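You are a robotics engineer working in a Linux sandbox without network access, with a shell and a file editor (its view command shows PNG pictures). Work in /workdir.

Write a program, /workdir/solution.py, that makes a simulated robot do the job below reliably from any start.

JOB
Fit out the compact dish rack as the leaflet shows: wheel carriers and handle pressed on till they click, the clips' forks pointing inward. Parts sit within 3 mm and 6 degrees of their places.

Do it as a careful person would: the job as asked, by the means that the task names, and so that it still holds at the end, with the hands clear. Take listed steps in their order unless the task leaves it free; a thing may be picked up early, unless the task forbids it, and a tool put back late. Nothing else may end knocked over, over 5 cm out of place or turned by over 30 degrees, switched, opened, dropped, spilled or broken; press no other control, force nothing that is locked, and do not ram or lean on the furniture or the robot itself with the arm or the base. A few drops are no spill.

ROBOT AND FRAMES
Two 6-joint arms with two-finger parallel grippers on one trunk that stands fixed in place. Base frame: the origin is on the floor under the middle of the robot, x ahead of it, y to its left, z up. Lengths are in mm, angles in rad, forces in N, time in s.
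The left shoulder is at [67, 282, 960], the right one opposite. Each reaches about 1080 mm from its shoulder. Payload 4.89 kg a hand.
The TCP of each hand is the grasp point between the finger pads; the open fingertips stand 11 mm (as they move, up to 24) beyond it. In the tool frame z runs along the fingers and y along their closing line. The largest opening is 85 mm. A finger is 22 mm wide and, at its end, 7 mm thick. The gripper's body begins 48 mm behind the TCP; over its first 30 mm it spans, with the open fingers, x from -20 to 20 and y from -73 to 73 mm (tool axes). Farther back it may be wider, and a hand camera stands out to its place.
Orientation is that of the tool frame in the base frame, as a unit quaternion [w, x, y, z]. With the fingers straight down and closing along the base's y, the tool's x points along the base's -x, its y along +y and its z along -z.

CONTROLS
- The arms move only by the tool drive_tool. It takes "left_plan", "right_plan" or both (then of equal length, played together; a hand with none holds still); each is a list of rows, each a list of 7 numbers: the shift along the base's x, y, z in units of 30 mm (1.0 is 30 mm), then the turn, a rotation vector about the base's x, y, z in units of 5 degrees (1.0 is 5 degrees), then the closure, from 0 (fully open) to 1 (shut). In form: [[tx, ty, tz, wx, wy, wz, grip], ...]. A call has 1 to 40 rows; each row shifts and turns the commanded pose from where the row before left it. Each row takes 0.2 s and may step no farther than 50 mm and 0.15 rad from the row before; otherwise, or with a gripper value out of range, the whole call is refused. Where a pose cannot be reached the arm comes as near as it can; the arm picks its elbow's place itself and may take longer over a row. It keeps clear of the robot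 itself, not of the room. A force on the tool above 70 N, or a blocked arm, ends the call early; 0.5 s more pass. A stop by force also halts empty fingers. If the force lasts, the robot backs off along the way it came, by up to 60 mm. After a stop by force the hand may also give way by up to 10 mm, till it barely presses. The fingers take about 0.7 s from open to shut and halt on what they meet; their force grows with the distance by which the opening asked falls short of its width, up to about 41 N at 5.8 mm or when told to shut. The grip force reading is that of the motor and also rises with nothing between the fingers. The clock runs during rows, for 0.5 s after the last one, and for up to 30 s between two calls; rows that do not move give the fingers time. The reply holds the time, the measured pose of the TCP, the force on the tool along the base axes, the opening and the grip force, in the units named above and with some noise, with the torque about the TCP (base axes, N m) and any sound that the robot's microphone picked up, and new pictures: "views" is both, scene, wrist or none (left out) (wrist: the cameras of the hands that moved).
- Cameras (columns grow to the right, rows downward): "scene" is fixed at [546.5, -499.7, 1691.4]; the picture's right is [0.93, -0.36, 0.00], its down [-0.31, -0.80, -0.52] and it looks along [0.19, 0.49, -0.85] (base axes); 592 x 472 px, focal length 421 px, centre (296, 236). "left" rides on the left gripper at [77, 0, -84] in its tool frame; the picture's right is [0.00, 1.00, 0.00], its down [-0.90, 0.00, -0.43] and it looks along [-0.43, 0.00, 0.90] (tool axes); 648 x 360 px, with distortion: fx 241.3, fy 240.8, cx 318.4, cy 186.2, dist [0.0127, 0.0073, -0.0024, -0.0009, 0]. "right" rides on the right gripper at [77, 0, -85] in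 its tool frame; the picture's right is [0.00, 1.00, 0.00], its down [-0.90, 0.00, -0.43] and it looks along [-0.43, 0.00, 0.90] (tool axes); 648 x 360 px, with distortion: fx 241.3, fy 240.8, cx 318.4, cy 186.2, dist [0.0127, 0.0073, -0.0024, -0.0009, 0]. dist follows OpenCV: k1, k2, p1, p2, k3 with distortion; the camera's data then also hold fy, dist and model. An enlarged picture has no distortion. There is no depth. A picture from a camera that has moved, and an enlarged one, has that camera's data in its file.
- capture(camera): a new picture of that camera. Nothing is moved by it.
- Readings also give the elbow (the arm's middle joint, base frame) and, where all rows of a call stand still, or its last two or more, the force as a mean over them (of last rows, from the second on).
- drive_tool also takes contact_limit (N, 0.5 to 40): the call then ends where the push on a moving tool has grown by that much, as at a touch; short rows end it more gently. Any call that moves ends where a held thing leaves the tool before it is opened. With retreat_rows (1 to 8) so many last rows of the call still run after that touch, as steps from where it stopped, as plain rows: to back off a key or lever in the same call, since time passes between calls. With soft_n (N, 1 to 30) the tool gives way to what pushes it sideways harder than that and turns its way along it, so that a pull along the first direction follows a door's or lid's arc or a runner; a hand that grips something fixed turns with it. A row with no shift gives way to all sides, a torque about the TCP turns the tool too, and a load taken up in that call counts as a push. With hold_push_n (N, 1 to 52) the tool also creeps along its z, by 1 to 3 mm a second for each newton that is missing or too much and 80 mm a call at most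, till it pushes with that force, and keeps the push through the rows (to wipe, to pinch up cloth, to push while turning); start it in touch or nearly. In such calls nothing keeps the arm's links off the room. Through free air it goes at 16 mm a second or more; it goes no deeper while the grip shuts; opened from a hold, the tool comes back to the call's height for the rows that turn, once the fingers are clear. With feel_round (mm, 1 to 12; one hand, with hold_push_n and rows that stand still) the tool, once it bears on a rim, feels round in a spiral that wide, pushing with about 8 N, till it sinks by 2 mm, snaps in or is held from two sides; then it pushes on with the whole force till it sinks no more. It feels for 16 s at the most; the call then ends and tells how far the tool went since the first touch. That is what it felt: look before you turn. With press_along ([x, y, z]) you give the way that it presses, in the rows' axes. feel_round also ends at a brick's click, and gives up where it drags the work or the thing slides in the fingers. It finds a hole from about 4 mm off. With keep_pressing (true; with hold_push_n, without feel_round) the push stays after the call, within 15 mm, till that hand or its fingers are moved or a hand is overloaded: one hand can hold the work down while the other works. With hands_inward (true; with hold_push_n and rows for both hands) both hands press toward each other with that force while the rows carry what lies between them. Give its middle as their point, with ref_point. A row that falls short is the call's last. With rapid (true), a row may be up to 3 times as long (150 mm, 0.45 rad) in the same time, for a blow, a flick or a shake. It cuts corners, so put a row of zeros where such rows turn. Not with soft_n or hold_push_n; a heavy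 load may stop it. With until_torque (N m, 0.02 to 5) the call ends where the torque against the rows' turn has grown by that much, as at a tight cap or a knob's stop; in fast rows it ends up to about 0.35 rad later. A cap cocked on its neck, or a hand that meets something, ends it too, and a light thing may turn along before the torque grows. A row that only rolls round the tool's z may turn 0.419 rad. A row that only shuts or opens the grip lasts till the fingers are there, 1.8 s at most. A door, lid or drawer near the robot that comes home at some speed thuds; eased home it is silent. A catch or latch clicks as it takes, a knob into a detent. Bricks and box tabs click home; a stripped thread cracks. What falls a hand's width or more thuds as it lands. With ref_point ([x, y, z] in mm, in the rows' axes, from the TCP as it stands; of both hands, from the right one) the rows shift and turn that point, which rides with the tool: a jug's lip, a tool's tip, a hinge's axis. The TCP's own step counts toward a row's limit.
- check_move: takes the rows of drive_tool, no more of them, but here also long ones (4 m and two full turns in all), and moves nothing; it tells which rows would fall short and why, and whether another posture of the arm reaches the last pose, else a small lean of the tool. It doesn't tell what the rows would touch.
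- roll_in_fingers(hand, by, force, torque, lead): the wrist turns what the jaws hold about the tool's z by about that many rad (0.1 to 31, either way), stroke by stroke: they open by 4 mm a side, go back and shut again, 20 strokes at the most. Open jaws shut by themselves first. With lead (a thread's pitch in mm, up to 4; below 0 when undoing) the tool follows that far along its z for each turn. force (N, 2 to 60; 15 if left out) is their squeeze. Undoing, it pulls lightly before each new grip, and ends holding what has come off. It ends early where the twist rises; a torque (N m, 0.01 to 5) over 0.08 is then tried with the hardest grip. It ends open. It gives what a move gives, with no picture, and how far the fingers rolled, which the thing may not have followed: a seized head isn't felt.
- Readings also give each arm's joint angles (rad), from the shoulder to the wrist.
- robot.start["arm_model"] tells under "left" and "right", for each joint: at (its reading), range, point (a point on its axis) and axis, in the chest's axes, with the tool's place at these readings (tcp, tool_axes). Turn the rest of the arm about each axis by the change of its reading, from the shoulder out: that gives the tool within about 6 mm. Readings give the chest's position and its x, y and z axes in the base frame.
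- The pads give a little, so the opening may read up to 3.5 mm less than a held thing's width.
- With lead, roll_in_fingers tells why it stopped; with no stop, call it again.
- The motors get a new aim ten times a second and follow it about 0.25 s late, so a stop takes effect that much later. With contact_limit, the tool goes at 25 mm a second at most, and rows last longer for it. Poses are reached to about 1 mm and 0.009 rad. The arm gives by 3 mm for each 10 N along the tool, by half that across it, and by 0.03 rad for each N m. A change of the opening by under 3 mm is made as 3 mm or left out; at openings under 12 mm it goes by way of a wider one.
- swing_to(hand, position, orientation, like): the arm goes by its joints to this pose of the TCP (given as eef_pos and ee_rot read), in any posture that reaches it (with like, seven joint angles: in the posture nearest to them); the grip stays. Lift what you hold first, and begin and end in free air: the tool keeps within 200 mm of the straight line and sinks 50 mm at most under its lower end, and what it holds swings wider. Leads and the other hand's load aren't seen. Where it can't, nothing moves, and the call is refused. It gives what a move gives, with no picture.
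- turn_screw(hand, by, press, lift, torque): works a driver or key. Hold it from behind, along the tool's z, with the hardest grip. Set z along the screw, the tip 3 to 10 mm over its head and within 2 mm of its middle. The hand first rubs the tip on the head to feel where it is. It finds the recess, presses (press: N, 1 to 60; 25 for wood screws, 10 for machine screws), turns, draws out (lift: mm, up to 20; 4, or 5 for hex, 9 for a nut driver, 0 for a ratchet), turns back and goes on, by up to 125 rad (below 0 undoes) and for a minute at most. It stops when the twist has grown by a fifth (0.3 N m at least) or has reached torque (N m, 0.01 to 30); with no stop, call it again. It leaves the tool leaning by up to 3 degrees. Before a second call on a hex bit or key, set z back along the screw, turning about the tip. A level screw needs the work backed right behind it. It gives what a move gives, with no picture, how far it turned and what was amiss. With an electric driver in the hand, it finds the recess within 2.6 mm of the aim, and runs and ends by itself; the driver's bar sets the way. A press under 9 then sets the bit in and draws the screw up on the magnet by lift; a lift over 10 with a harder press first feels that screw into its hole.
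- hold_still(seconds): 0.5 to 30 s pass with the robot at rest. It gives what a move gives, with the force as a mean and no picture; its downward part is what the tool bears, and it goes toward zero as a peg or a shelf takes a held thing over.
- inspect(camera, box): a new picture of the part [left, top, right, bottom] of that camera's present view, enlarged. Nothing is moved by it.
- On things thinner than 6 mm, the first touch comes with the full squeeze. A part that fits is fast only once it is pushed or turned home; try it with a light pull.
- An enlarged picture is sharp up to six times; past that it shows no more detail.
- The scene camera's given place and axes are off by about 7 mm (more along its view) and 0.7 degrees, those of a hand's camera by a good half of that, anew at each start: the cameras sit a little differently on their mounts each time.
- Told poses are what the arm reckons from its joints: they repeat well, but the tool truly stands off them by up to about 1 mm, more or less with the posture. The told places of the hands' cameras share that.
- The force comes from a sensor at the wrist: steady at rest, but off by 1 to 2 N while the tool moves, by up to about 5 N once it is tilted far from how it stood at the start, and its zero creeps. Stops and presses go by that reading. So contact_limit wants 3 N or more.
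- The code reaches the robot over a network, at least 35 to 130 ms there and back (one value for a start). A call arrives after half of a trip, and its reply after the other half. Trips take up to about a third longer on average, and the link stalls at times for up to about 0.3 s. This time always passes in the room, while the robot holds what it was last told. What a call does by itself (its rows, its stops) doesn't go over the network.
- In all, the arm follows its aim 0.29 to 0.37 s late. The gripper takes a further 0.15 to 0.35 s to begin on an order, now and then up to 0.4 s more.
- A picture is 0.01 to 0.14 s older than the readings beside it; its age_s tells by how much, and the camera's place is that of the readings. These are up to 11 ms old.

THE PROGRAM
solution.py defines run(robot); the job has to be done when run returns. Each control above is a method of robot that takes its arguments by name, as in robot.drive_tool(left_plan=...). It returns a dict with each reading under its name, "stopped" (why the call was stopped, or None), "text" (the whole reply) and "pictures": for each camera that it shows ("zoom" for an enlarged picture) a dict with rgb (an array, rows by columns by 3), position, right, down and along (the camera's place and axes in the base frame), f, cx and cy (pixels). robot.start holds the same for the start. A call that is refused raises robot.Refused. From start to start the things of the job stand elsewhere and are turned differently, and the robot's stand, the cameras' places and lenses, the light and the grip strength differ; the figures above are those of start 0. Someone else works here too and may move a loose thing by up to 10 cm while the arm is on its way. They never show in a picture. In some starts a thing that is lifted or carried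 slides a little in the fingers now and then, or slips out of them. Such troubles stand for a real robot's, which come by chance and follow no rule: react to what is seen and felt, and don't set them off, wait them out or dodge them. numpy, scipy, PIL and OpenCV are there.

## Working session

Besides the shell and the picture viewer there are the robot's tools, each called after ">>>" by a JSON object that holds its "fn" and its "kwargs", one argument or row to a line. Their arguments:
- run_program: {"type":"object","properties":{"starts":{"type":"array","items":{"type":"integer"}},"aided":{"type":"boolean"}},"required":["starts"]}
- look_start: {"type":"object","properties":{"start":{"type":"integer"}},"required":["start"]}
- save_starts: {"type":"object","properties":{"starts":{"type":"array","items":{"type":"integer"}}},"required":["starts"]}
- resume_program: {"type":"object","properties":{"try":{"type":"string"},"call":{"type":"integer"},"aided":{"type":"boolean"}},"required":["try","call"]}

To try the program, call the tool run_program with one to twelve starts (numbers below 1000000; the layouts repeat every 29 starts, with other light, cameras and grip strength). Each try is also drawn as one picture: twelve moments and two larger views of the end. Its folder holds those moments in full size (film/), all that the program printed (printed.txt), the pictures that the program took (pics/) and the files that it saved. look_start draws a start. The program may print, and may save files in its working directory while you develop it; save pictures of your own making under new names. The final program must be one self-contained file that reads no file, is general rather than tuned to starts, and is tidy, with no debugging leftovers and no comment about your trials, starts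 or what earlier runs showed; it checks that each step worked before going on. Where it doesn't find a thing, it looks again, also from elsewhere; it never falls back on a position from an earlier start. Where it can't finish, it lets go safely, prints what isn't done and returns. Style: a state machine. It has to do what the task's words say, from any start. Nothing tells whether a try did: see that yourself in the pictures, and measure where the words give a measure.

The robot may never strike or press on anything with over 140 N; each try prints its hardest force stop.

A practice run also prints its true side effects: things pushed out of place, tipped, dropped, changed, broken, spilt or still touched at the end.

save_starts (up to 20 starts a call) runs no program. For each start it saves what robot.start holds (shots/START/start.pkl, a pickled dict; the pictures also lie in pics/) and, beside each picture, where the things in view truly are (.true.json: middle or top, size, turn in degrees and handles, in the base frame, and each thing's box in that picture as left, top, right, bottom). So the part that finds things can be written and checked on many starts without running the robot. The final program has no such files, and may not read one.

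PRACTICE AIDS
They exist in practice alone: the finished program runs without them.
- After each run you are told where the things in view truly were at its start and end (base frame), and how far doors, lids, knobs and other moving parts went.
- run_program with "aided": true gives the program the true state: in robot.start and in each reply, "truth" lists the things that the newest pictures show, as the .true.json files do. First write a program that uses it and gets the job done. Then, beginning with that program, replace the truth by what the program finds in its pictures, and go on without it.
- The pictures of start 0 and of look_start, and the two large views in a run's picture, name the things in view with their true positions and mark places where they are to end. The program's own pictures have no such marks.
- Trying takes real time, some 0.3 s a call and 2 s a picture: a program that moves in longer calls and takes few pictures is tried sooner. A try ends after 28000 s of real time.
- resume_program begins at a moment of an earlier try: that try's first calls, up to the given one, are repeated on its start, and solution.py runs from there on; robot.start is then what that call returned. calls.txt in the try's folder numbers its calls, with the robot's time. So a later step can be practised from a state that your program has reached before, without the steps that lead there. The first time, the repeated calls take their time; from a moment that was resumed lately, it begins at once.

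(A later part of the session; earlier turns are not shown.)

View /tmp/s.png

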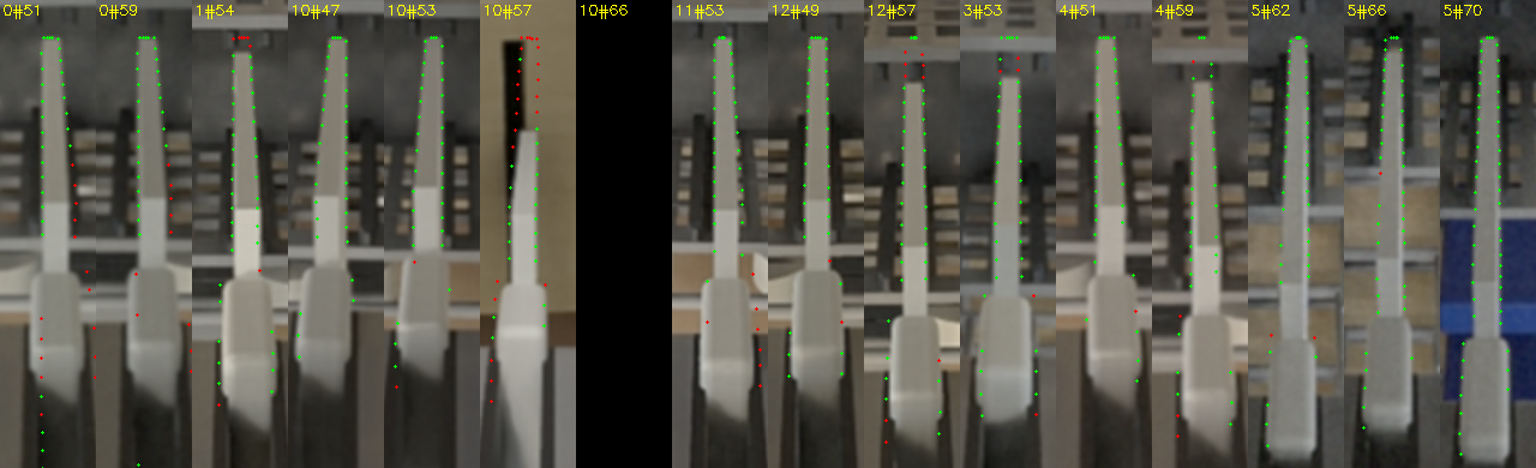

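```bash
cd /workdir && ls && wc -l src/*.py devtail.py && cat build.sh && cat src/a_geometry.py src/c_shapes.py src/c_u_kinds.py
```

```text
ba.py
build.sh
d_left.npy
d_right.npy
dev.py
devtail.py
e1.py
e2.py
e3.py
e4.py
ed.py
fit_parts.py
fit_rack.py
fit_rack2.py
fit_rack3.py
geo.py
metro.py
mont.py
off.py
old
ortho.py
ortho2.py
part_basket.pkl
part_cl.pkl
part_clip.pkl
part_cu.pkl
part_divs.pkl
part_handle.pkl
part_tine.pkl
pics
rack0.pkl
rack1.pkl
rack2.pkl
runs
sheet.py
shots
solution.py
src
st.py
start0
stats.py
t1.py
t10.py
t11.py
t12.py
t13.py
t14.py
t15.py
t16.py
t17.py
t18.py
t19.py
t2.py
t20.py
t3.py
t4.py
t5.py
t6.py
t7.py
t8.py
t9.py
truth.py
  146 src/a_geometry.py
  142 src/c_shapes.py
  119 src/c_u_kinds.py
  257 src/d_view.py
  127 src/e_find.py
  133 src/f_arm.py
  157 src/g_scene.py
  182 src/h_plan.py
  310 src/i_job.py
   65 devtail.py
 1638 total
#!/bin/bash
cd /workdir; cat src/*.py "$@" > solution.py
"""Fits out the compact dish rack in the leaflet's order.

Each hand camera is calibrated on the rack and on its own fingers. Parts are found by
their colours, then measured by fitting models of their outlines to the pictures. A part
that one grasp can't take to its place is set down on the table and taken anew.
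Lengths are in mm, forces in N; poses are 4 x 4 matrices.
"""
import functools
import itertools
from collections import namedtuple

import cv2
import numpy as np
from scipy import ndimage
from scipy.spatial import ConvexHull
from scipy.spatial.transform import Rotation

# ---------------------------------------------------------------- geometry

X, Y, Z = np.eye(3)


def turn(axis, degrees):
    return Rotation.from_rotvec(np.radians(degrees) * np.asarray(axis, float)).as_matrix()


def frame(rotation=None, position=(0, 0, 0)):
    T = np.eye(4)
    if rotation is not None:
        T[:3, :3] = rotation
    T[:3, 3] = position
    return T


def inverse(T):
    return frame(T[:3, :3].T, -T[:3, :3].T @ T[:3, 3])


def apply(T, points):
    return np.asarray(points, float) @ T[:3, :3].T + T[:3, 3]


def apply_each(poses, points):
    return points @ np.swapaxes(poses[:, :3, :3], 1, 2) + poses[:, None, :3, 3]


def shifted(T, shift):
    moved = np.array(T, float)
    moved[..., :3, 3] += shift
    return moved


def twist(six, centre=np.zeros(3)):
    """A shift (mm) and a turn (rad) about centre, as one transform."""
    R = Rotation.from_rotvec(six[3:]).as_matrix()
    return frame(R, six[:3] + centre - R @ centre)


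def rotation_between(A, B):
    return Rotation.from_matrix(B[:3, :3] @ A[:3, :3].T).as_rotvec()


def gap(A, B):
    """How far two poses lie apart, in mm and in degrees."""
    return np.linalg.norm(A[:3, 3] - B[:3, 3]), np.degrees(np.linalg.norm(rotation_between(A, B)))


def unit(v):
    return v / np.maximum(np.linalg.norm(v, axis=-1, keepdims=True), 1e-9)


def ramp(value, zero, one):
    return np.clip((value - zero) / (one - zero), 0.0, 1.0)


def spread_out(points, count):
    """So many of the points, as far from each other as may be."""
    chosen, distance = [0], np.full(len(points), np.inf)
    for _ in range(min(count, len(points)) - 1):
        distance = np.minimum(distance, np.linalg.norm(points - points[chosen[-1]], axis=1))
        chosen.append(distance.argmax())
    return points[chosen]


class Solid:
    """A convex piece: the hull of its corners, grown by a radius. Only traced ones give edges."""

    def __init__(self, corners, tint, radius=0.0, traced=True):
        self.corners, self.tint = np.asarray(corners, float), tint
        self.radius, self.traced = radius, traced
        points = self.corners
        if len(points) == 2:
            along = unit(points[1] - points[0])
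            side = unit(np.cross(along, (0.3, 0.5, 0.81)))
            ring = [turn(along, a) @ side * 0.01 for a in range(0, 360, 45)]
            points = (points[:, None] + ring).reshape(-1, 3)
        planes = ConvexHull(points).equations
        planes = planes[np.unique(planes.round(4) + 0.0, axis=0, return_index=True)[1]]
        self.planes = planes - (0, 0, 0, radius)


Body = namedtuple("Body", "solids pose")


def about(half, middle=0.0):
    return middle - half, middle + half


def box(x, y, z, tint, radius=0.0, traced=True):
    spans = [(min(s) + radius, max(s) - radius) for s in (x, y, z)]
    return Solid(list(itertools.product(*spans)), tint, radius, traced)


def rod(start, end, radius, tint):
    return Solid([start, end], tint, radius)


def corners_of(solids):
    return np.concatenate([s.corners + sign * s.radius * axis
                           for s in solids for sign in (-1, 1) for axis in (X, Y, Z)])


def middle_of(body):
    corners = apply(body.pose, corners_of(body.solids))
    return (corners.min(axis=0) + corners.max(axis=0)) / 2


def depth_inside(solids, points):
    """How deep points lie in the solids; negative outside."""
    return np.max([-(points @ s.planes[:, :3].T + s.planes[:, 3]).max(axis=-1) for s in solids], axis=0)


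def first_hit(body, origins, ways):
    """Distance along each ray to the first solid of body, and that solid's index."""
    local = inverse(body.pose)
    origins, ways = np.atleast_2d(apply(local, origins)), np.atleast_2d(ways) @ local[:3, :3].T
    count = len(origins + ways)
    nearest, which = np.full(count, np.inf), np.full(count, -1)
    for index, solid in enumerate(body.solids if count else ()):
        slope = solid.planes[:, :3] @ ways.T
        slope[np.abs(slope) < 1e-9] = 1e-9
        reach = -(solid.planes[:, :3] @ origins.T + solid.planes[:, 3:]) / slope
        enter = np.where(slope < 0, reach, 0).max(axis=0)
        hit = (enter < np.where(slope > 0, reach, np.inf).min(axis=0)) & (enter < nearest)
        nearest[hit], which[hit] = enter[hit], index
    return nearest, which


# ---------------------------------------------------------------- shapes
# Every shape stands on its origin with z up, as it does in the finished rack.

BOTH = (-1, 1)
PEG_ROWS = (-38.8, 1.2, 41.2, 81.2, 121.2)
POSTS = (21.1, 101.1)
GROOVES = (-47.2, 0.0, 47.2)


def rack_shape():
    solids = [box(about(130.5), about(163.8), (0, 19.7), "wood")]
    for s in BOTH:
        for z in (22, 64.9, 97.7):
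            solids += [rod((118 * s, -141, z), (118 * s, 141, z), 2, "wire"),
                       rod((-105, 154.2 * s, z), (105, 154.2 * s, z), 2, "wire")]
        solids += [rod((118 * s, y, 32), (118 * s, y, 97), 2, "wire") for y in range(-140, 141, 40)]
        solids += [rod((x, 154.2 * s, 32), (x, 154.2 * s, 97), 2, "wire") for x in (-85, -30, 30, 85)]
        solids += [rod((30 * s, -144, 22), (30 * s, 144, 22), 2, "wire"),
                   box((76.4 * s, 102.5 * s), (-145, 139), (24, 27.8), "dark"),
                   box((96 * s, 101 * s), (-139, -80), (27.8, 40), "dark", traced=False),
                   box((76.4 * s, 96 * s), (-144.3, -139.3), (27.8, 40), "dark", traced=False),
                   box((76.4 * s, 96 * s), (-79.5, -74.5), (27.8, 40), "dark", traced=False),
                   box((120.5 * s, 130.5 * s), about(105), (19.7, 26), "wood", traced=False),
                   box(about(12), (156.5 * s, 163.8 * s), (19.7, 26), "wood", traced=False)]
        for t in BOTH:
            solids += [box(about(12, 64 * s), (152.4 * t, 188 * t), (31.6, 31.7), "steel"),
                       box(about(11.2, 64 * s), (153 * t, 187.2 * t), (22, 31), "table", traced=False),
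                       box(about(7, 64 * s), about(2, 180 * t), (31.7, 47.7), "steel", traced=False)]
    solids += [rod((-108, y, 22.5), (108, y, 22.5), 2, "wire") for y in range(-140, 141, 40)]
    for y in POSTS:
        solids += [box(about(9.8, 118), about(9.8, y), (93.7, 103.7), "dark", 0.8),
                   box(about(3.5, 118), about(3.5, y), (103.7, 119.7), "dark", 0.8)]
    return solids + [box(about(6.7, -118), about(44), (101.6, 101.7), "steel"),
                     box(about(6.2, -118), about(43.5), (94, 101), "table", traced=False),
                     box(about(2, -118), about(24.7), (101.7, 117.7), "steel", traced=False)]


def carrier_shape():
    solids = [box(about(9.8), about(18), (16, 34.5), "grey"), box(about(9.9), about(18), (34, 46), "grey", 1.5)]
    angles = np.radians(np.arange(0, 360, 15))
    for s in BOTH:
        solids.append(Solid([(x, 34.7 * s + 16 * np.cos(a), 16 + 16 * np.sin(a))
                             for x in about(6.5) for a in angles], "white"))
        solids += [box((7.3 * t, 9.8 * t), (17.5 * s, 39.6 * s), (13.2, 23.8), "grey") for t in BOTH]
    return solids


def tine_shape():
    solids = [box(about(6), about(16), (4, 64), "blue", 1.5), rod((0, -77, 8.2), (0, 77, 8.2), 2.5, "wire")]
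    for s in BOTH:
        solids.append(box(about(12), about(8, 85 * s), (0, 14), "blue", 0.5))
        solids += [rod((0, y * s, 10), (0, y * s, 60.5), 1.8, "wire") for y in (34.4, 51.6, 68.8)]
    return solids


def basket_shape():
    solids = [box(about(29), about(95), (0, 3), "dark")]
    for s in BOTH:
        solids += [box((26 * s, 29 * s), about(95), (74.9, 75), "grey"),
                   box(about(29), (92 * s, 95 * s), (74.9, 75), "grey"),
                   box((26 * s, 28.9 * s), about(94), (3, 74.9), "dark", traced=False),
                   box(about(28), (92 * s, 94.9 * s), (3, 74.9), "dark", traced=False)]
        solids += [box((26 * s, 29 * s), (92 * t, 95 * t), (3, 74.9), "dark") for t in BOTH]
        solids += [box((22 * s, 26 * s), about(5, y), (3, 73), "dark", traced=False) for y in GROOVES]
    return solids


def divider_shape():
    return [box(about(1.5), about(25.5), (0, 72), "pale"), box(about(3), about(16), (72, 92), "white", 1)]


def clip_shape():
    prong = ((4.2, 26), (9.9, 26), (3.4, 42), (9.9, 46), (7.7, 49.7), (8.3, 49.7))
    return ([box(about(10), about(10), (0, 18), "white", 0.5), box(about(10), (10, 26), (0, 5), "white", 0.5),
             box(about(3.8), about(3.8), (18, 18.05), "hole"), box(about(4.3), about(4.3), (-0.05, 0), "hole")]
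            + [Solid([(x * s, y, z) for x, y in prong for z in (0, 5)], "white") for s in BOTH])


def handle_shape():
    return ([box(about(9), about(55), (0, 18), "blue"), box(about(9), about(55), (18, 28), "blue", 1.5)]
            + [box((9 * s, 9.2 * s), about(47), (6, 22), "steel") for s in BOTH]
            + [box(about(2.5), about(25), (-0.05, 0), "slot")])


def holder_shape():
    return [box(about(60), about(34), (0, 26), "wood")]


def fingertip(width):
    """How far the fingertips stand beyond the TCP at this opening."""
    return np.sqrt(57.15 ** 2 - (width / 2 - 5) ** 2) - 32.3


def finger_shape(width):
    """Both fingers in the tool frame. Each pad has a light strip on the side that faces the camera."""
    tip, solids = fingertip(width), []
    profile = [(s * x, tip - z) for s in BOTH for x, z in ((11, 37), (11, 3.5), (10, 1), (7.5, 0))]
    for s in BOTH:
        def across(near, far):
            return s * (width / 2 - 0.4 + near), s * (width / 2 - 0.4 + far)

        solids += [Solid([(x, y, z) for x, z in profile for y in across(0, 7)], "black"),
                   box((11, 11.05), across(0, 7), (tip - 37, tip - 2.5), "grey"),
                   box(about(8), across(6, 14), (tip - 40, tip - 5), "black", traced=False),
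                   box(about(8), across(-1.5, 18), (tip - 60, tip - 38), "black", traced=False),
                   box(about(15), across(3, 38), (-70, tip - 43), "black", traced=False)]
    return solids


RACK, HOLDER = rack_shape(), holder_shape()
HOLDER_SLOTS = [frame(None, (x, 0, 5)) for x in (-40, 0, 40)]


def skin(front, back, pitch):
    """Points on the faces of a piece that tapers between two rectangles, each (x span, y span, z)."""
    (front_low, front_high), (back_low, back_high) = [np.array([x, y, (z, z)], float).T for x, y, z in (front, back)]
    sizes = np.maximum(np.abs(front_high - front_low), np.abs(back_high - back_low)) + abs(back[2] - front[2]) * Z
    shares = np.stack(np.meshgrid(*[np.linspace(0, 1, int(np.ceil(n / pitch)) + 1) for n in sizes]), axis=-1).reshape(-1, 3)
    shares = shares[(shares[:, :2] % 1 == 0).any(axis=1) | (shares[:, 2] == 0)]
    depth = shares[:, 2:]
    return (front_low + shares * (front_high - front_low)) * (1 - depth) + (back_low + shares * (back_high - back_low)) * depth


@functools.lru_cache(maxsize=None)
def hand_points(width, opening):
    """Points on the hand, in the tool frame, that cover its fingers from this opening down to this width."""
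    tip, inner, outer = fingertip(width), width / 2 + 0.8, opening / 2
    pad, backing = (inner, outer + 7), (outer + 7, outer + 13.5)
    finger = np.concatenate([
        skin((about(8), pad, tip), (about(11), pad, tip - 3.2), 4),
        skin((about(11), pad, tip - 7), (about(11), pad, tip - 38), 6),
        skin((about(7.5), backing, tip - 6), (about(8), backing, tip - 38), 8),
        skin((about(15), (inner, outer + 20), tip - 39), (about(16), (inner, outer + 36), tip - 47), 8),
        skin((about(16), (inner, outer + 37), tip - 54), (about(22), (0, 79), -62), 12)])
    return np.concatenate([
        finger, finger * (1, -1, 1),
        skin((about(22), about(79), -70), (about(24), about(79), -100), 15),
        skin((about(38), about(40), -85), (about(42), about(42), -230), 22),
        skin(((-60, -35), about(30), -84), ((-60, -35), about(30), -128), 15),
        skin(((62, 97), about(18), -83), ((40, 106), about(18), -124), 15)])


# ---------------------------------------------------------------- kinds of parts and ways to grasp them

HALF_TURN, QUARTER_TURN = frame(turn(Z, 180)), turn(Z, 90)
UPRIGHT, ON_SIDE, UPSIDE_DOWN = np.eye(3), turn(Y, 90), turn(Y, 180)
STEEPEST_GRASP = 62.0

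# Two opposite faces: their middle, the axis and width between them, how far the fingertips
# may go past the middle, and how much wider the fingers open on each side.
Site = namedtuple("Site", "middle axis width depth play")
Grasp = namedtuple("Grasp", "tool width opening cost fits")


class Kind:
    """A kind of part.

    seats: its places, in the frame of the rack or of the host that it goes into.
    engage: how far it slides onto its seat; touch: the force that tells that it is held up on the way.
    lean: how far the hand may lean while it puts the part on.
    """

    def __init__(self, name, solids, rests, sites, spare_sites, seats, engage, touch, lean, host=None, clicks=False, symmetric=True):
        self.name, self.solids, self.sites, self.seats, self.host = name, solids, sites, seats, host
        self.spare_sites, self.engage, self.touch, self.lean, self.clicks = spare_sites, engage, touch, lean, clicks
        self.corners = corners_of(solids)
        self.twins = [np.eye(4), HALF_TURN] if symmetric else [np.eye(4)]
        self.looks = [frame(R, -(self.corners @ R.T)[:, 2].min() * Z) for R in rests]
        self.rests = self.looks + [r @ twin for twin in self.twins[1:] for r in self.looks if abs(r[2, 2]) < 0.9]
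        self.points = self.surface_points()

    def surface_points(self):
        low, high = self.corners.min(axis=0), self.corners.max(axis=0)
        grid = np.stack(np.meshgrid(*[np.linspace(a, b, int((b - a) / 2.5) + 2) for a, b in zip(low, high)]), axis=-1).reshape(-1, 3)
        return spread_out(grid[np.abs(depth_inside(self.solids, grid)) < 1.3], 160)

    def rest_of(self, pose):
        return int(np.argmax([rest[2, :3] @ pose[2, :3] for rest in self.rests]))

    def steady_rests(self):
        """The rest poses, by number, that have a wide enough foot."""
        placed = [apply(rest, self.corners) for rest in self.rests]
        return [(index, self.rests[index]) for index, p in enumerate(placed) if np.ptp(p[p[:, 2] < 0.8, :2], axis=0).min() > 10]

    def settled(self, pose, height):
        """The nearest pose in which the part rests level at this height."""
        rest = self.rests[self.rest_of(pose)]
        R = pose[:3, :3] @ rest[:3, :3].T
        yaw = np.degrees(np.arctan2(R[1, 0] - R[0, 1], R[0, 0] + R[1, 1]))
        return frame(turn(Z, yaw), np.r_[pose[:2, 3], height]) @ rest

    def grasps(self):
        return self.grasps_on(self.sites, 15, range(len(self.rests)), 2.0)

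    @functools.lru_cache(maxsize=None)
    def spare_grasps(self, rest):
        """Many more grasps for one rest pose, to get a part out of a tight place."""
        return self.grasps_on(self.sites + self.spare_sites, 5, [rest], 1.0)

    def grasps_on(self, sites, step, rests, clearance):
        """For every site and direction, the firmest grasp for each set of these rest poses that it suits."""
        best = {}
        for (number, site), angle in itertools.product(enumerate(sites), range(0, 360, step)):
            along = turn(site.axis, angle) @ np.cross(site.axis, Y if site.axis[0] else X)
            R = np.column_stack([np.cross(site.axis, along), site.axis, along])
            possible = tuple(bool(index in rests and abs(rest[2, :3] @ site.axis) < 0.05
                                  and -rest[2, :3] @ along > np.cos(np.radians(STEEPEST_GRASP)))
                             for index, rest in enumerate(self.rests))
            for sunk, aside in itertools.product(np.arange(site.depth, -3, -1.5), (0, -2, 2, -5, 5)) if any(possible) else ():
                tool = frame(R, site.middle + (sunk - fingertip(site.width)) * along + aside * R[:, 0])
                grasp = self.grasp_at(site, tool, possible, clearance)
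                if grasp:
                    key = number, angle, grasp.fits
                    best[key] = min(best.get(key, grasp), grasp, key=lambda g: g.cost)
                    if grasp.fits == possible:
                        break
        return [grasp._replace(tool=grasp.tool @ flip) for grasp in best.values() for flip in (np.eye(4), HALF_TURN)]

    def grasp_at(self, site, tool, possible, clearance):
        """The grasp with this tool pose, if it is firm and can come down onto the part in some rest pose."""
        opening = site.width + 2 * site.play
        hand = apply(tool, hand_points(site.width, opening))
        possible = [ok and apply(rest, hand)[:, 2].min() > clearance for ok, rest in zip(possible, self.rests)]
        pad = np.mgrid[-10:11:2.0, site.width / 2 - 0.9:site.width / 2:1, -36:0:2.0].reshape(3, -1).T + (fingertip(site.width) + 1) * Z
        area = any(possible) and 4 * min((depth_inside(self.solids, apply(tool, pad * (1, s, 1))) > 0).sum() for s in BOTH)
        near = hand[np.all(np.abs(hand - site.middle) < 105, axis=1)]
        fits = tuple(bool(ok and area >= 20 and np.isinf(
            first_hit(Body(self.solids, np.eye(4)), near - 1.2 * rest[2, :3], rest[2, :3])[0]).all())
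            for ok, rest in zip(possible, self.rests))
        return Grasp(tool, site.width, opening, 150 / area, fits) if any(fits) else None


CARRIER = Kind("wheel carrier", carrier_shape(), [UPRIGHT, ON_SIDE, UPSIDE_DOWN],
               [Site((0, 0, 39), Y, 36, 7.5, 5), Site((0, 0, 34), X, 19.8, 6, 5), Site((0, 0, 31), Z, 30, 7.5, 5)],
               [Site((0, 34.7 * s, 16), turn(X, a) @ Z, 32, 7.5, 4) for s in BOTH for a in range(-45, 46, 15)]
               + [Site((0, 32 * s, 19), X, 19.6, 7.5, 4) for s in BOTH],
               [frame(QUARTER_TURN, (64 * s, 180 * t, 15.7)) for t in BOTH for s in BOTH], 16, 14, 16, clicks=True)
TINE_ROW = Kind("tine row", tine_shape(), [UPRIGHT, turn(Y, 96.8)],
                [Site((0, 0, 50), X, 12, 10.5, 5)],
                [Site((0, 0, 34), Z, 60, 4.5, 5), Site((0, 0, 60), Y, 32, 2.5, 3)] + [Site((0, 85 * s, 7), X, 24, 6, 5) for s in BOTH],
                [frame(QUARTER_TURN, (0, y, 27.8)) for y in PEG_ROWS], 12, 5, 31)
BASKET = Kind("basket", basket_shape(), [UPRIGHT, ON_SIDE],
              [Site((27.5 * s, 23 * t, 62), X, 3, 12, 6) for s in BOTH for t in BOTH]
              + [Site((0, 93.5 * t, 62), Y, 3, 12, 5) for t in BOTH],
              [Site((27.5 * s, 70 * t, 62), X, 3, 12, 5) for s in BOTH for t in BOTH] + [Site((0, 0, 37.5), Z, 75, 0, 4)],
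              [frame(QUARTER_TURN, (0, -109.4, 27.8))], 12.2, 6, 31)
DIVIDER = Kind("divider", divider_shape(), [UPRIGHT, turn(Y, 88.8)],
               [Site((0, 0, 83), X, 6, 7.5, 6), Site((0, 0, 83), Y, 32, 7.5, 5)], [],
               [frame(QUARTER_TURN, (0, y, 4)) for y in GROOVES], 71, 5, 46, host=BASKET)
CLIP = Kind("clip", clip_shape(), [UPRIGHT, ON_SIDE, turn(Y, -90), UPSIDE_DOWN],
            [Site((0, 0, 10), X, 20, 7.5, 5), Site((0, 0, 11), Y, 20, 4.5, 5)],
            [Site((0, y, 3), X, 20, 3, 5) for y in (22, 36)] + [Site((0, 0, 9), Z, 18, 7.5, 5)],
            [frame(QUARTER_TURN, (118, y, 103.7)) for y in POSTS], 16, 8, 31, symmetric=False)
HANDLE = Kind("handle", handle_shape(), [UPRIGHT, ON_SIDE, UPSIDE_DOWN, turn(X, 90)],
              [Site((0, 0, 15), X, 18, 9, 5), Site((0, 0, 14), Z, 28, 7.5, 5)],
              [Site((0, 38 * s, 14), axis, width, 7.5, 4) for s in BOTH for axis, width in ((X, 18), (Z, 28))],
              [frame(None, (-118, 0, 101.7))], 16, 12, 31, clicks=True)
LEAFLET_ORDER = (CARRIER, TINE_ROW, BASKET, DIVIDER, CLIP, HANDLE)
```

```bash
cd /workdir && cat src/d_view.py
```

```text
# ---------------------------------------------------------------- fitting outlines to pictures

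# Rough warmth and lightness of each surface: they tell which way an edge runs.
TINTS = {"table": (0.65, 0.0), "wood": (0.42, 0.7), "white": (0.08, 1.05), "wire": (0.02, 0.55),
         "steel": (0.05, 0.4), "grey": (0.0, 0.25), "dark": (0.0, -0.55), "black": (0.05, -1.6),
         "blue": (-1.2, -0.4), "pale": (0.1, 0.85), "hole": (0.2, 0.0), "slot": (-1.2, -1.6)}


def warmth_of(rgb):
    return (rgb[..., 0] - rgb[..., 2]) / rgb.mean(axis=-1)


def light_of(rgb):
    return np.log(rgb.mean(axis=-1))


class View:
    """A picture without distortion, and the pose of the camera that took it."""

    def __init__(self, picture, told_mount, mount, width):
        axes = np.array([picture["right"], picture["down"], picture["along"]], float).T
        self.tool = frame(Rotation.from_matrix(axes).as_matrix(), picture["position"]) @ inverse(told_mount)
        self.mount, self.finger_solids = mount, finger_shape(width)
        self.focal = float(picture["f"])
        self.centre = np.array([picture["cx"], picture["cy"]], float) - 0.5
        self.rgb = cv2.GaussianBlur(np.array(picture["rgb"][..., :3], np.float32), (0, 0), 0.7) + 5.0
        self.size = np.array(self.rgb.shape[1::-1])

    @property
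    def pose(self):
        return self.tool @ self.mount

    @property
    def fingers(self):
        return Body(self.finger_solids, self.tool)

    @property
    def eye(self):
        return self.pose[:3, 3]

    def masks(self):
        """How much each pixel looks like each kind of surface, judged against the table's colour."""
        red, green, blue = np.moveaxis(np.log(self.rgb), -1, 0)
        warm, leafy, light = red - blue, green - (red + blue) / 2, (red + green + blue) / 3
        brown = warm > max(0.5, np.quantile(warm, 0.97) - 0.22)
        warm = warm - (np.median(warm[brown]) if brown.mean() > 0.02 else 0.75)
        light = light - np.median(light[brown] if brown.mean() > 0.02 else light)
        plain = ramp(warm, -0.3, -0.45) * ramp(warm, -1.15, -0.95)
        bluish = ramp(warm, -0.9, -1.15) * ramp(leafy, 0.15, 0.05)
        table = ramp(warm - 0.3 * np.maximum(light - 0.3, 0), -0.36, -0.22)
        masks = {"table": table, "timber": ramp(warm, -0.5, -0.38), "blue": bluish, "steel": 1 - bluish, "wire": plain,
                 "wood": ramp(warm, -0.52, -0.42) * ramp(warm, -0.08, -0.18) * ramp(light, 0.0, 0.3),
                 "white": plain * ramp(light, 0.35, 0.7), "grey": plain * ramp(light, 1.05, 0.75),
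                 "dark": plain * ramp(light, 0.7, 0.3), "pale": ramp(warm, -0.2, -0.35) * ramp(light, -0.2, 0.1), "hole": ramp(light, 1.0, 0.5), "slot": ramp(light, -0.6, -1.1),
                 "seen": np.ones_like(table)}
        clear = ~self.silhouette([self.fingers], 4.0)
        return {name: (mask * clear).astype(np.float32) for name, mask in masks.items()}

    def project(self, points):
        q = (np.asarray(points, float) - self.eye) @ self.pose[:3, :3]
        depth = np.maximum(q[..., 2], 1.0)
        return self.focal * q[..., :2] / depth[..., None] + self.centre, depth

    def rays(self, pixels):
        return unit(np.column_stack([(pixels - self.centre) / self.focal, np.ones(len(pixels))]) @ self.pose[:3, :3].T)

    def holds(self, pixels, border=0):
        return np.all((pixels >= border) & (pixels <= self.size - 1 - border), axis=-1)

    def colours(self, pixels):
        return cv2.remap(self.rgb, pixels.astype(np.float32), None, cv2.INTER_LINEAR, borderMode=cv2.BORDER_REPLICATE)

    def silhouette(self, bodies, grow=0.0):
        """Mask of the pixels that the bodies, grown by so many mm, cover."""
        mask = np.zeros(self.size[::-1], np.uint8)
        for body in bodies:
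            for solid in body.solids:
                pixels, depth = self.project(apply(body.pose, solid.corners))
                if depth.min() > 5:
                    hull = cv2.convexHull(np.clip(pixels, -9000, 9000).round().astype(np.int32))
                    cv2.fillConvexPoly(mask, hull, 1)
                    width = int(2 * (solid.radius + grow) * self.focal / depth.mean())
                    cv2.polylines(mask, [hull], True, 1, min(max(width, 1), 200))
        return mask > 0


def outline(view, body, scenery):
    """Visible points on the outlines of a body's solids: place, outward normal, expected contrast."""
    found = [np.zeros((0, 7))]
    for index, solid in enumerate(body.solids):
        corners = apply(body.pose, solid.corners)
        pixels, depth = view.project(corners)
        if not solid.traced or depth.min() < 15:
            continue
        hull = cv2.convexHull(pixels.astype(np.float32), returnPoints=False).ravel()
        ends = np.roll(hull, -1)
        spacing = np.clip(2.5 * view.focal / depth.mean(), 4.0, 8.0)
        marks = np.r_[0, np.cumsum(np.linalg.norm(pixels[ends] - pixels[hull], axis=1))]
        stations = np.arange(spacing / 2, marks[-1], max(spacing, marks[-1] / 600))
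        if len(corners) == 8:
            short = (np.diff(marks) > 3) & (np.diff(marks) < 3 * spacing)
            stations = np.r_[stations, (marks[:-1] + np.outer((0.35, 0.5, 0.65), np.diff(marks)))[:, short].ravel()]
        edge = np.searchsorted(marks, stations) - 1
        along = corners[ends[edge]] - corners[hull[edge]]
        points = corners[hull[edge]] + along * ((stations - marks[edge]) / np.diff(marks)[edge])[:, None]
        normals = unit(np.cross(along, points - view.eye))
        found.append(np.column_stack([points + solid.radius * normals, normals, np.full(len(edge), index)]))
    found = np.concatenate(found)
    found = found[view.holds(view.project(found[:, :3])[0], 4)]
    points, normals, owner = found[:, :3], found[:, 3:6], found[:, 6].astype(int)
    distance = np.linalg.norm(points - view.eye, axis=1)
    step = np.maximum(0.7, 1.2 * distance / view.focal)[:, None]
    inner, inner_owner = first_hit(body, view.eye, unit(points - 0.3 * normals - view.eye))
    seen = (inner_owner == owner) | (inner > distance - 0.5)
    behind, backdrop = np.full(len(points), np.inf), np.tile(TINTS["table"], (len(points), 1))
    outer_rays = unit(points + step * normals - view.eye)
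    for other in [body, *scenery]:
        hit, which = first_hit(other, view.eye, outer_rays)
        nearer = hit < behind
        behind[nearer] = hit[nearer]
        backdrop[nearer] = np.array([TINTS[s.tint] for s in other.solids])[which[nearer]]
    contrast = backdrop - np.array([TINTS[s.tint] for s in body.solids])[owner]
    contrast *= np.abs(contrast) > (0.2, 0.6)
    seen &= contrast.any(axis=1) & (behind > distance - 2.5)
    return points[seen], normals[seen], contrast[seen]


def edge_strengths(view, points, normals, contrast, span):
    """Edges of the expected sense across each outline point, pixel by pixel up to span either way."""
    pixels = view.project(points)[0]
    across = unit(view.project(points + 0.1 * normals)[0] - pixels)
    line = pixels[:, None] + np.arange(-span - 2, span + 3)[:, None] * across[:, None]
    sideways = (across[:, ::-1] * (1, -1))[:, None]
    rgb = np.mean([view.colours(line + offset * sideways) for offset in (-1.5, 0, 1.5)], axis=0)
    warmth, light = warmth_of(rgb), light_of(rgb)
    warmer = (warmth[:, 4:] - warmth[:, :-4]) * np.sign(contrast[:, :1]) / np.sqrt(np.abs(contrast[:, :1]) + 1e-6)
    lighter = (light[:, 4:] - light[:, :-4]) * np.sign(contrast[:, 1:])
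    agrees = np.maximum(ramp(warmer, 0.02, 0.2), ramp(lighter, 0.05, 0.45))
    slope = np.linalg.norm(rgb[:, 3:-1] - rgb[:, 1:-3], axis=2)
    peak = np.zeros(slope.shape, bool)
    peak[:, 1:-1] = (slope[:, 1:-1] >= slope[:, 2:]) & (slope[:, 1:-1] > slope[:, :-2])
    before, after = np.roll(slope, 1, axis=1), np.roll(slope, -1, axis=1)
    places = np.arange(-span, span + 1) + np.clip((before - after) / np.minimum(2 * (before - 2 * slope + after), -1e-6), -0.5, 0.5)
    sharpness = slope / rgb[:, 2:-2].mean(axis=2)
    return across, places, peak * agrees * ramp(sharpness, 0.03, 0.12) * (0.6 + 0.4 * slope / slope.max(axis=1, keepdims=True).clip(1e-6))


def best_guess(strengths, slopes):
    """Searches widely for the values whose shifts of the outline meet the most edges."""
    random = np.random.default_rng(0)
    sample = random.permutation(len(slopes))[:700]
    strengths, slopes = strengths[sample], slopes[sample]
    count, size = slopes.shape
    span = strengths.shape[1] // 2
    guesses = np.zeros((1, size))
    for scatter in (1.2, 0.4, 0.13):
        blur = max(1.0, 0.22 * scatter * np.linalg.norm(slopes, axis=1).mean())
        bell = np.exp(-0.5 * ((np.arange(2 * span + 1)[:, None] - np.arange(2 * span + 1)) / blur) ** 2)
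        near = np.minimum(strengths @ bell, 1.0)
        guesses = np.concatenate([guesses, guesses[np.arange(1500) % len(guesses)] + scatter * random.normal(size=(1500, size))])
        at = np.clip(np.rint(guesses @ slopes.T).astype(int) + span, 0, 2 * span)
        merit = near[np.arange(count), at].mean(axis=1) - 0.004 * (guesses ** 2).sum(axis=1)
        guesses = guesses[np.argsort(-merit)[:30]]
    return guesses[0]


Term = namedtuple("Term", "view solids pose_of scenery")
Fit = namedtuple("Fit", "values support count")


def fit_outlines(terms, spread, search=0.0):
    """Finds the values that best lay each term's solids, at pose_of(values), on its picture's edges.

    The values are expected within spread of zero; the outline may start up to search mm off.
    Support is the share of the outline that has an edge on it in the end.
    """
    spread = np.asarray(spread, float)
    values, nudges = np.zeros(len(spread)), np.diag(1e-3 * spread)
    for reach in ([search] if search else []) + [3.0, 1.5]:
        traces = []
        for view, solids, pose_of, scenery in terms:
            points, normals, contrast = outline(view, Body(solids, pose_of(values)), scenery)
            if len(points):
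                traces.append((view, pose_of, points, normals, contrast, view.focal / view.project(points)[1]))
        if not traces:
            return Fit(values, 0.0, 0)
        scale = np.concatenate([trace[-1] for trace in traces])
        span = int(np.clip(reach * np.quantile(scale, 0.8) + 3, 4, 110))
        rows = []
        for view, pose_of, points, normals, contrast, _ in traces:
            across, places, strengths = edge_strengths(view, points, normals, contrast, span)
            local = apply(inverse(pose_of(values)), points)
            moved = np.array([view.project(apply(pose_of(values + nudge), local))[0] for nudge in [0, *nudges]])
            rows.append((places, strengths, 1e3 * ((moved[1:] - moved[0]) * across).sum(axis=2).T))
        places, strengths, slopes = map(np.concatenate, zip(*rows))
        step = best_guess(strengths, slopes) if reach == search else np.zeros(len(spread))
        noise, index = 0.7 + 0.25 * scale, np.arange(len(scale))
        for slack in (2.5, 1.7, 1.2, 1.0) if reach > 2 else (1.2, 1.0, 1.0):
            merit = strengths / (1 + ((places - (slopes @ step)[:, None]) / (slack * noise)[:, None]) ** 2) ** 2
            best = merit.argmax(axis=1)
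            weight = merit[index, best] / noise ** 2 / 4
            normal = slopes.T @ (slopes * weight[:, None]) + np.eye(len(spread))
            step = np.linalg.solve(normal, slopes.T @ (weight * places[index, best]) - values / spread)
        values = values + step * spread
    on_edge = np.abs(places[index, best] - slopes @ step) < 1.3 * noise
    return Fit(values, float(np.mean(on_edge * ramp(strengths[index, best], 0.05, 0.3))), len(scale))


def fit_pose(views, body, scenery, spread, search=0.0, axes=np.eye(3), centre=None):
    """Refines a body's pose; spread holds its likely shifts and turns along the given axes."""
    centre = middle_of(body) if centre is None else centre
    views = [v for v in views if len(views) == 1 or v.holds(v.project(centre)[0], -v.size[1] / 2)]

    def pose_of(values):
        return twist(np.r_[axes @ values[:3], axes @ values[3:]], centre) @ body.pose

    fit = fit_outlines([Term(v, body.solids, pose_of, [v.fingers, *scenery]) for v in views], spread, search)
    return pose_of(fit.values), fit


def likeness(views, body, scenery):
    """The share of a body's visible pixels that have its tints."""
    hits = total = 0.0
    for view in views:
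        rows, columns = np.nonzero(view.silhouette([body]) & (view.masks["seen"] > 0))
        stride = len(rows) // 400 + 1
        rows, columns = rows[::stride], columns[::stride]
        rays = view.rays(np.column_stack([columns, rows]))
        distance, which = first_hit(body, view.eye, rays)
        for other in scenery:
            which[first_hit(other, view.eye, rays)[0] < distance] = -1
        for index, solid in enumerate(body.solids):
            hits += view.masks[solid.tint][rows[which == index], columns[which == index]].sum()
        total += (which >= 0).sum()
    return hits / max(total, 1)


def calibrate(views, finger_view, rack=None):
    """Corrects the camera's mount in views from one hand, by its fingers and by the rack; returns the rack's pose."""
    def rack_at(values):
        return twist(values[6:], rack[:3, 3]) @ rack

    def term(view, solids, pose_of, scenery):
        return Term(view, solids, lambda values: view.pose @ inverse(view.pose @ twist(values[:6])) @ pose_of(values), scenery)

    terms = [term(finger_view, finger_view.finger_solids, lambda values: finger_view.tool, [])]
    if rack is None:
        fit = fit_outlines(terms, [4, 4, 8, 0.001, 0.001, 0.007], 18)
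    else:
        fit = fit_outlines(3 * terms + [term(view, RACK, rack_at, [view.fingers]) for view in views],
                           [2, 2, 3, 0.008, 0.008, 0.006, 3, 3, 2, 0.002, 0.002, 0.01])
    for view in (finger_view, *views):
        view.mount = view.mount @ twist(fit.values[:6])
    return None if rack is None else rack_at(fit.values), fit
```

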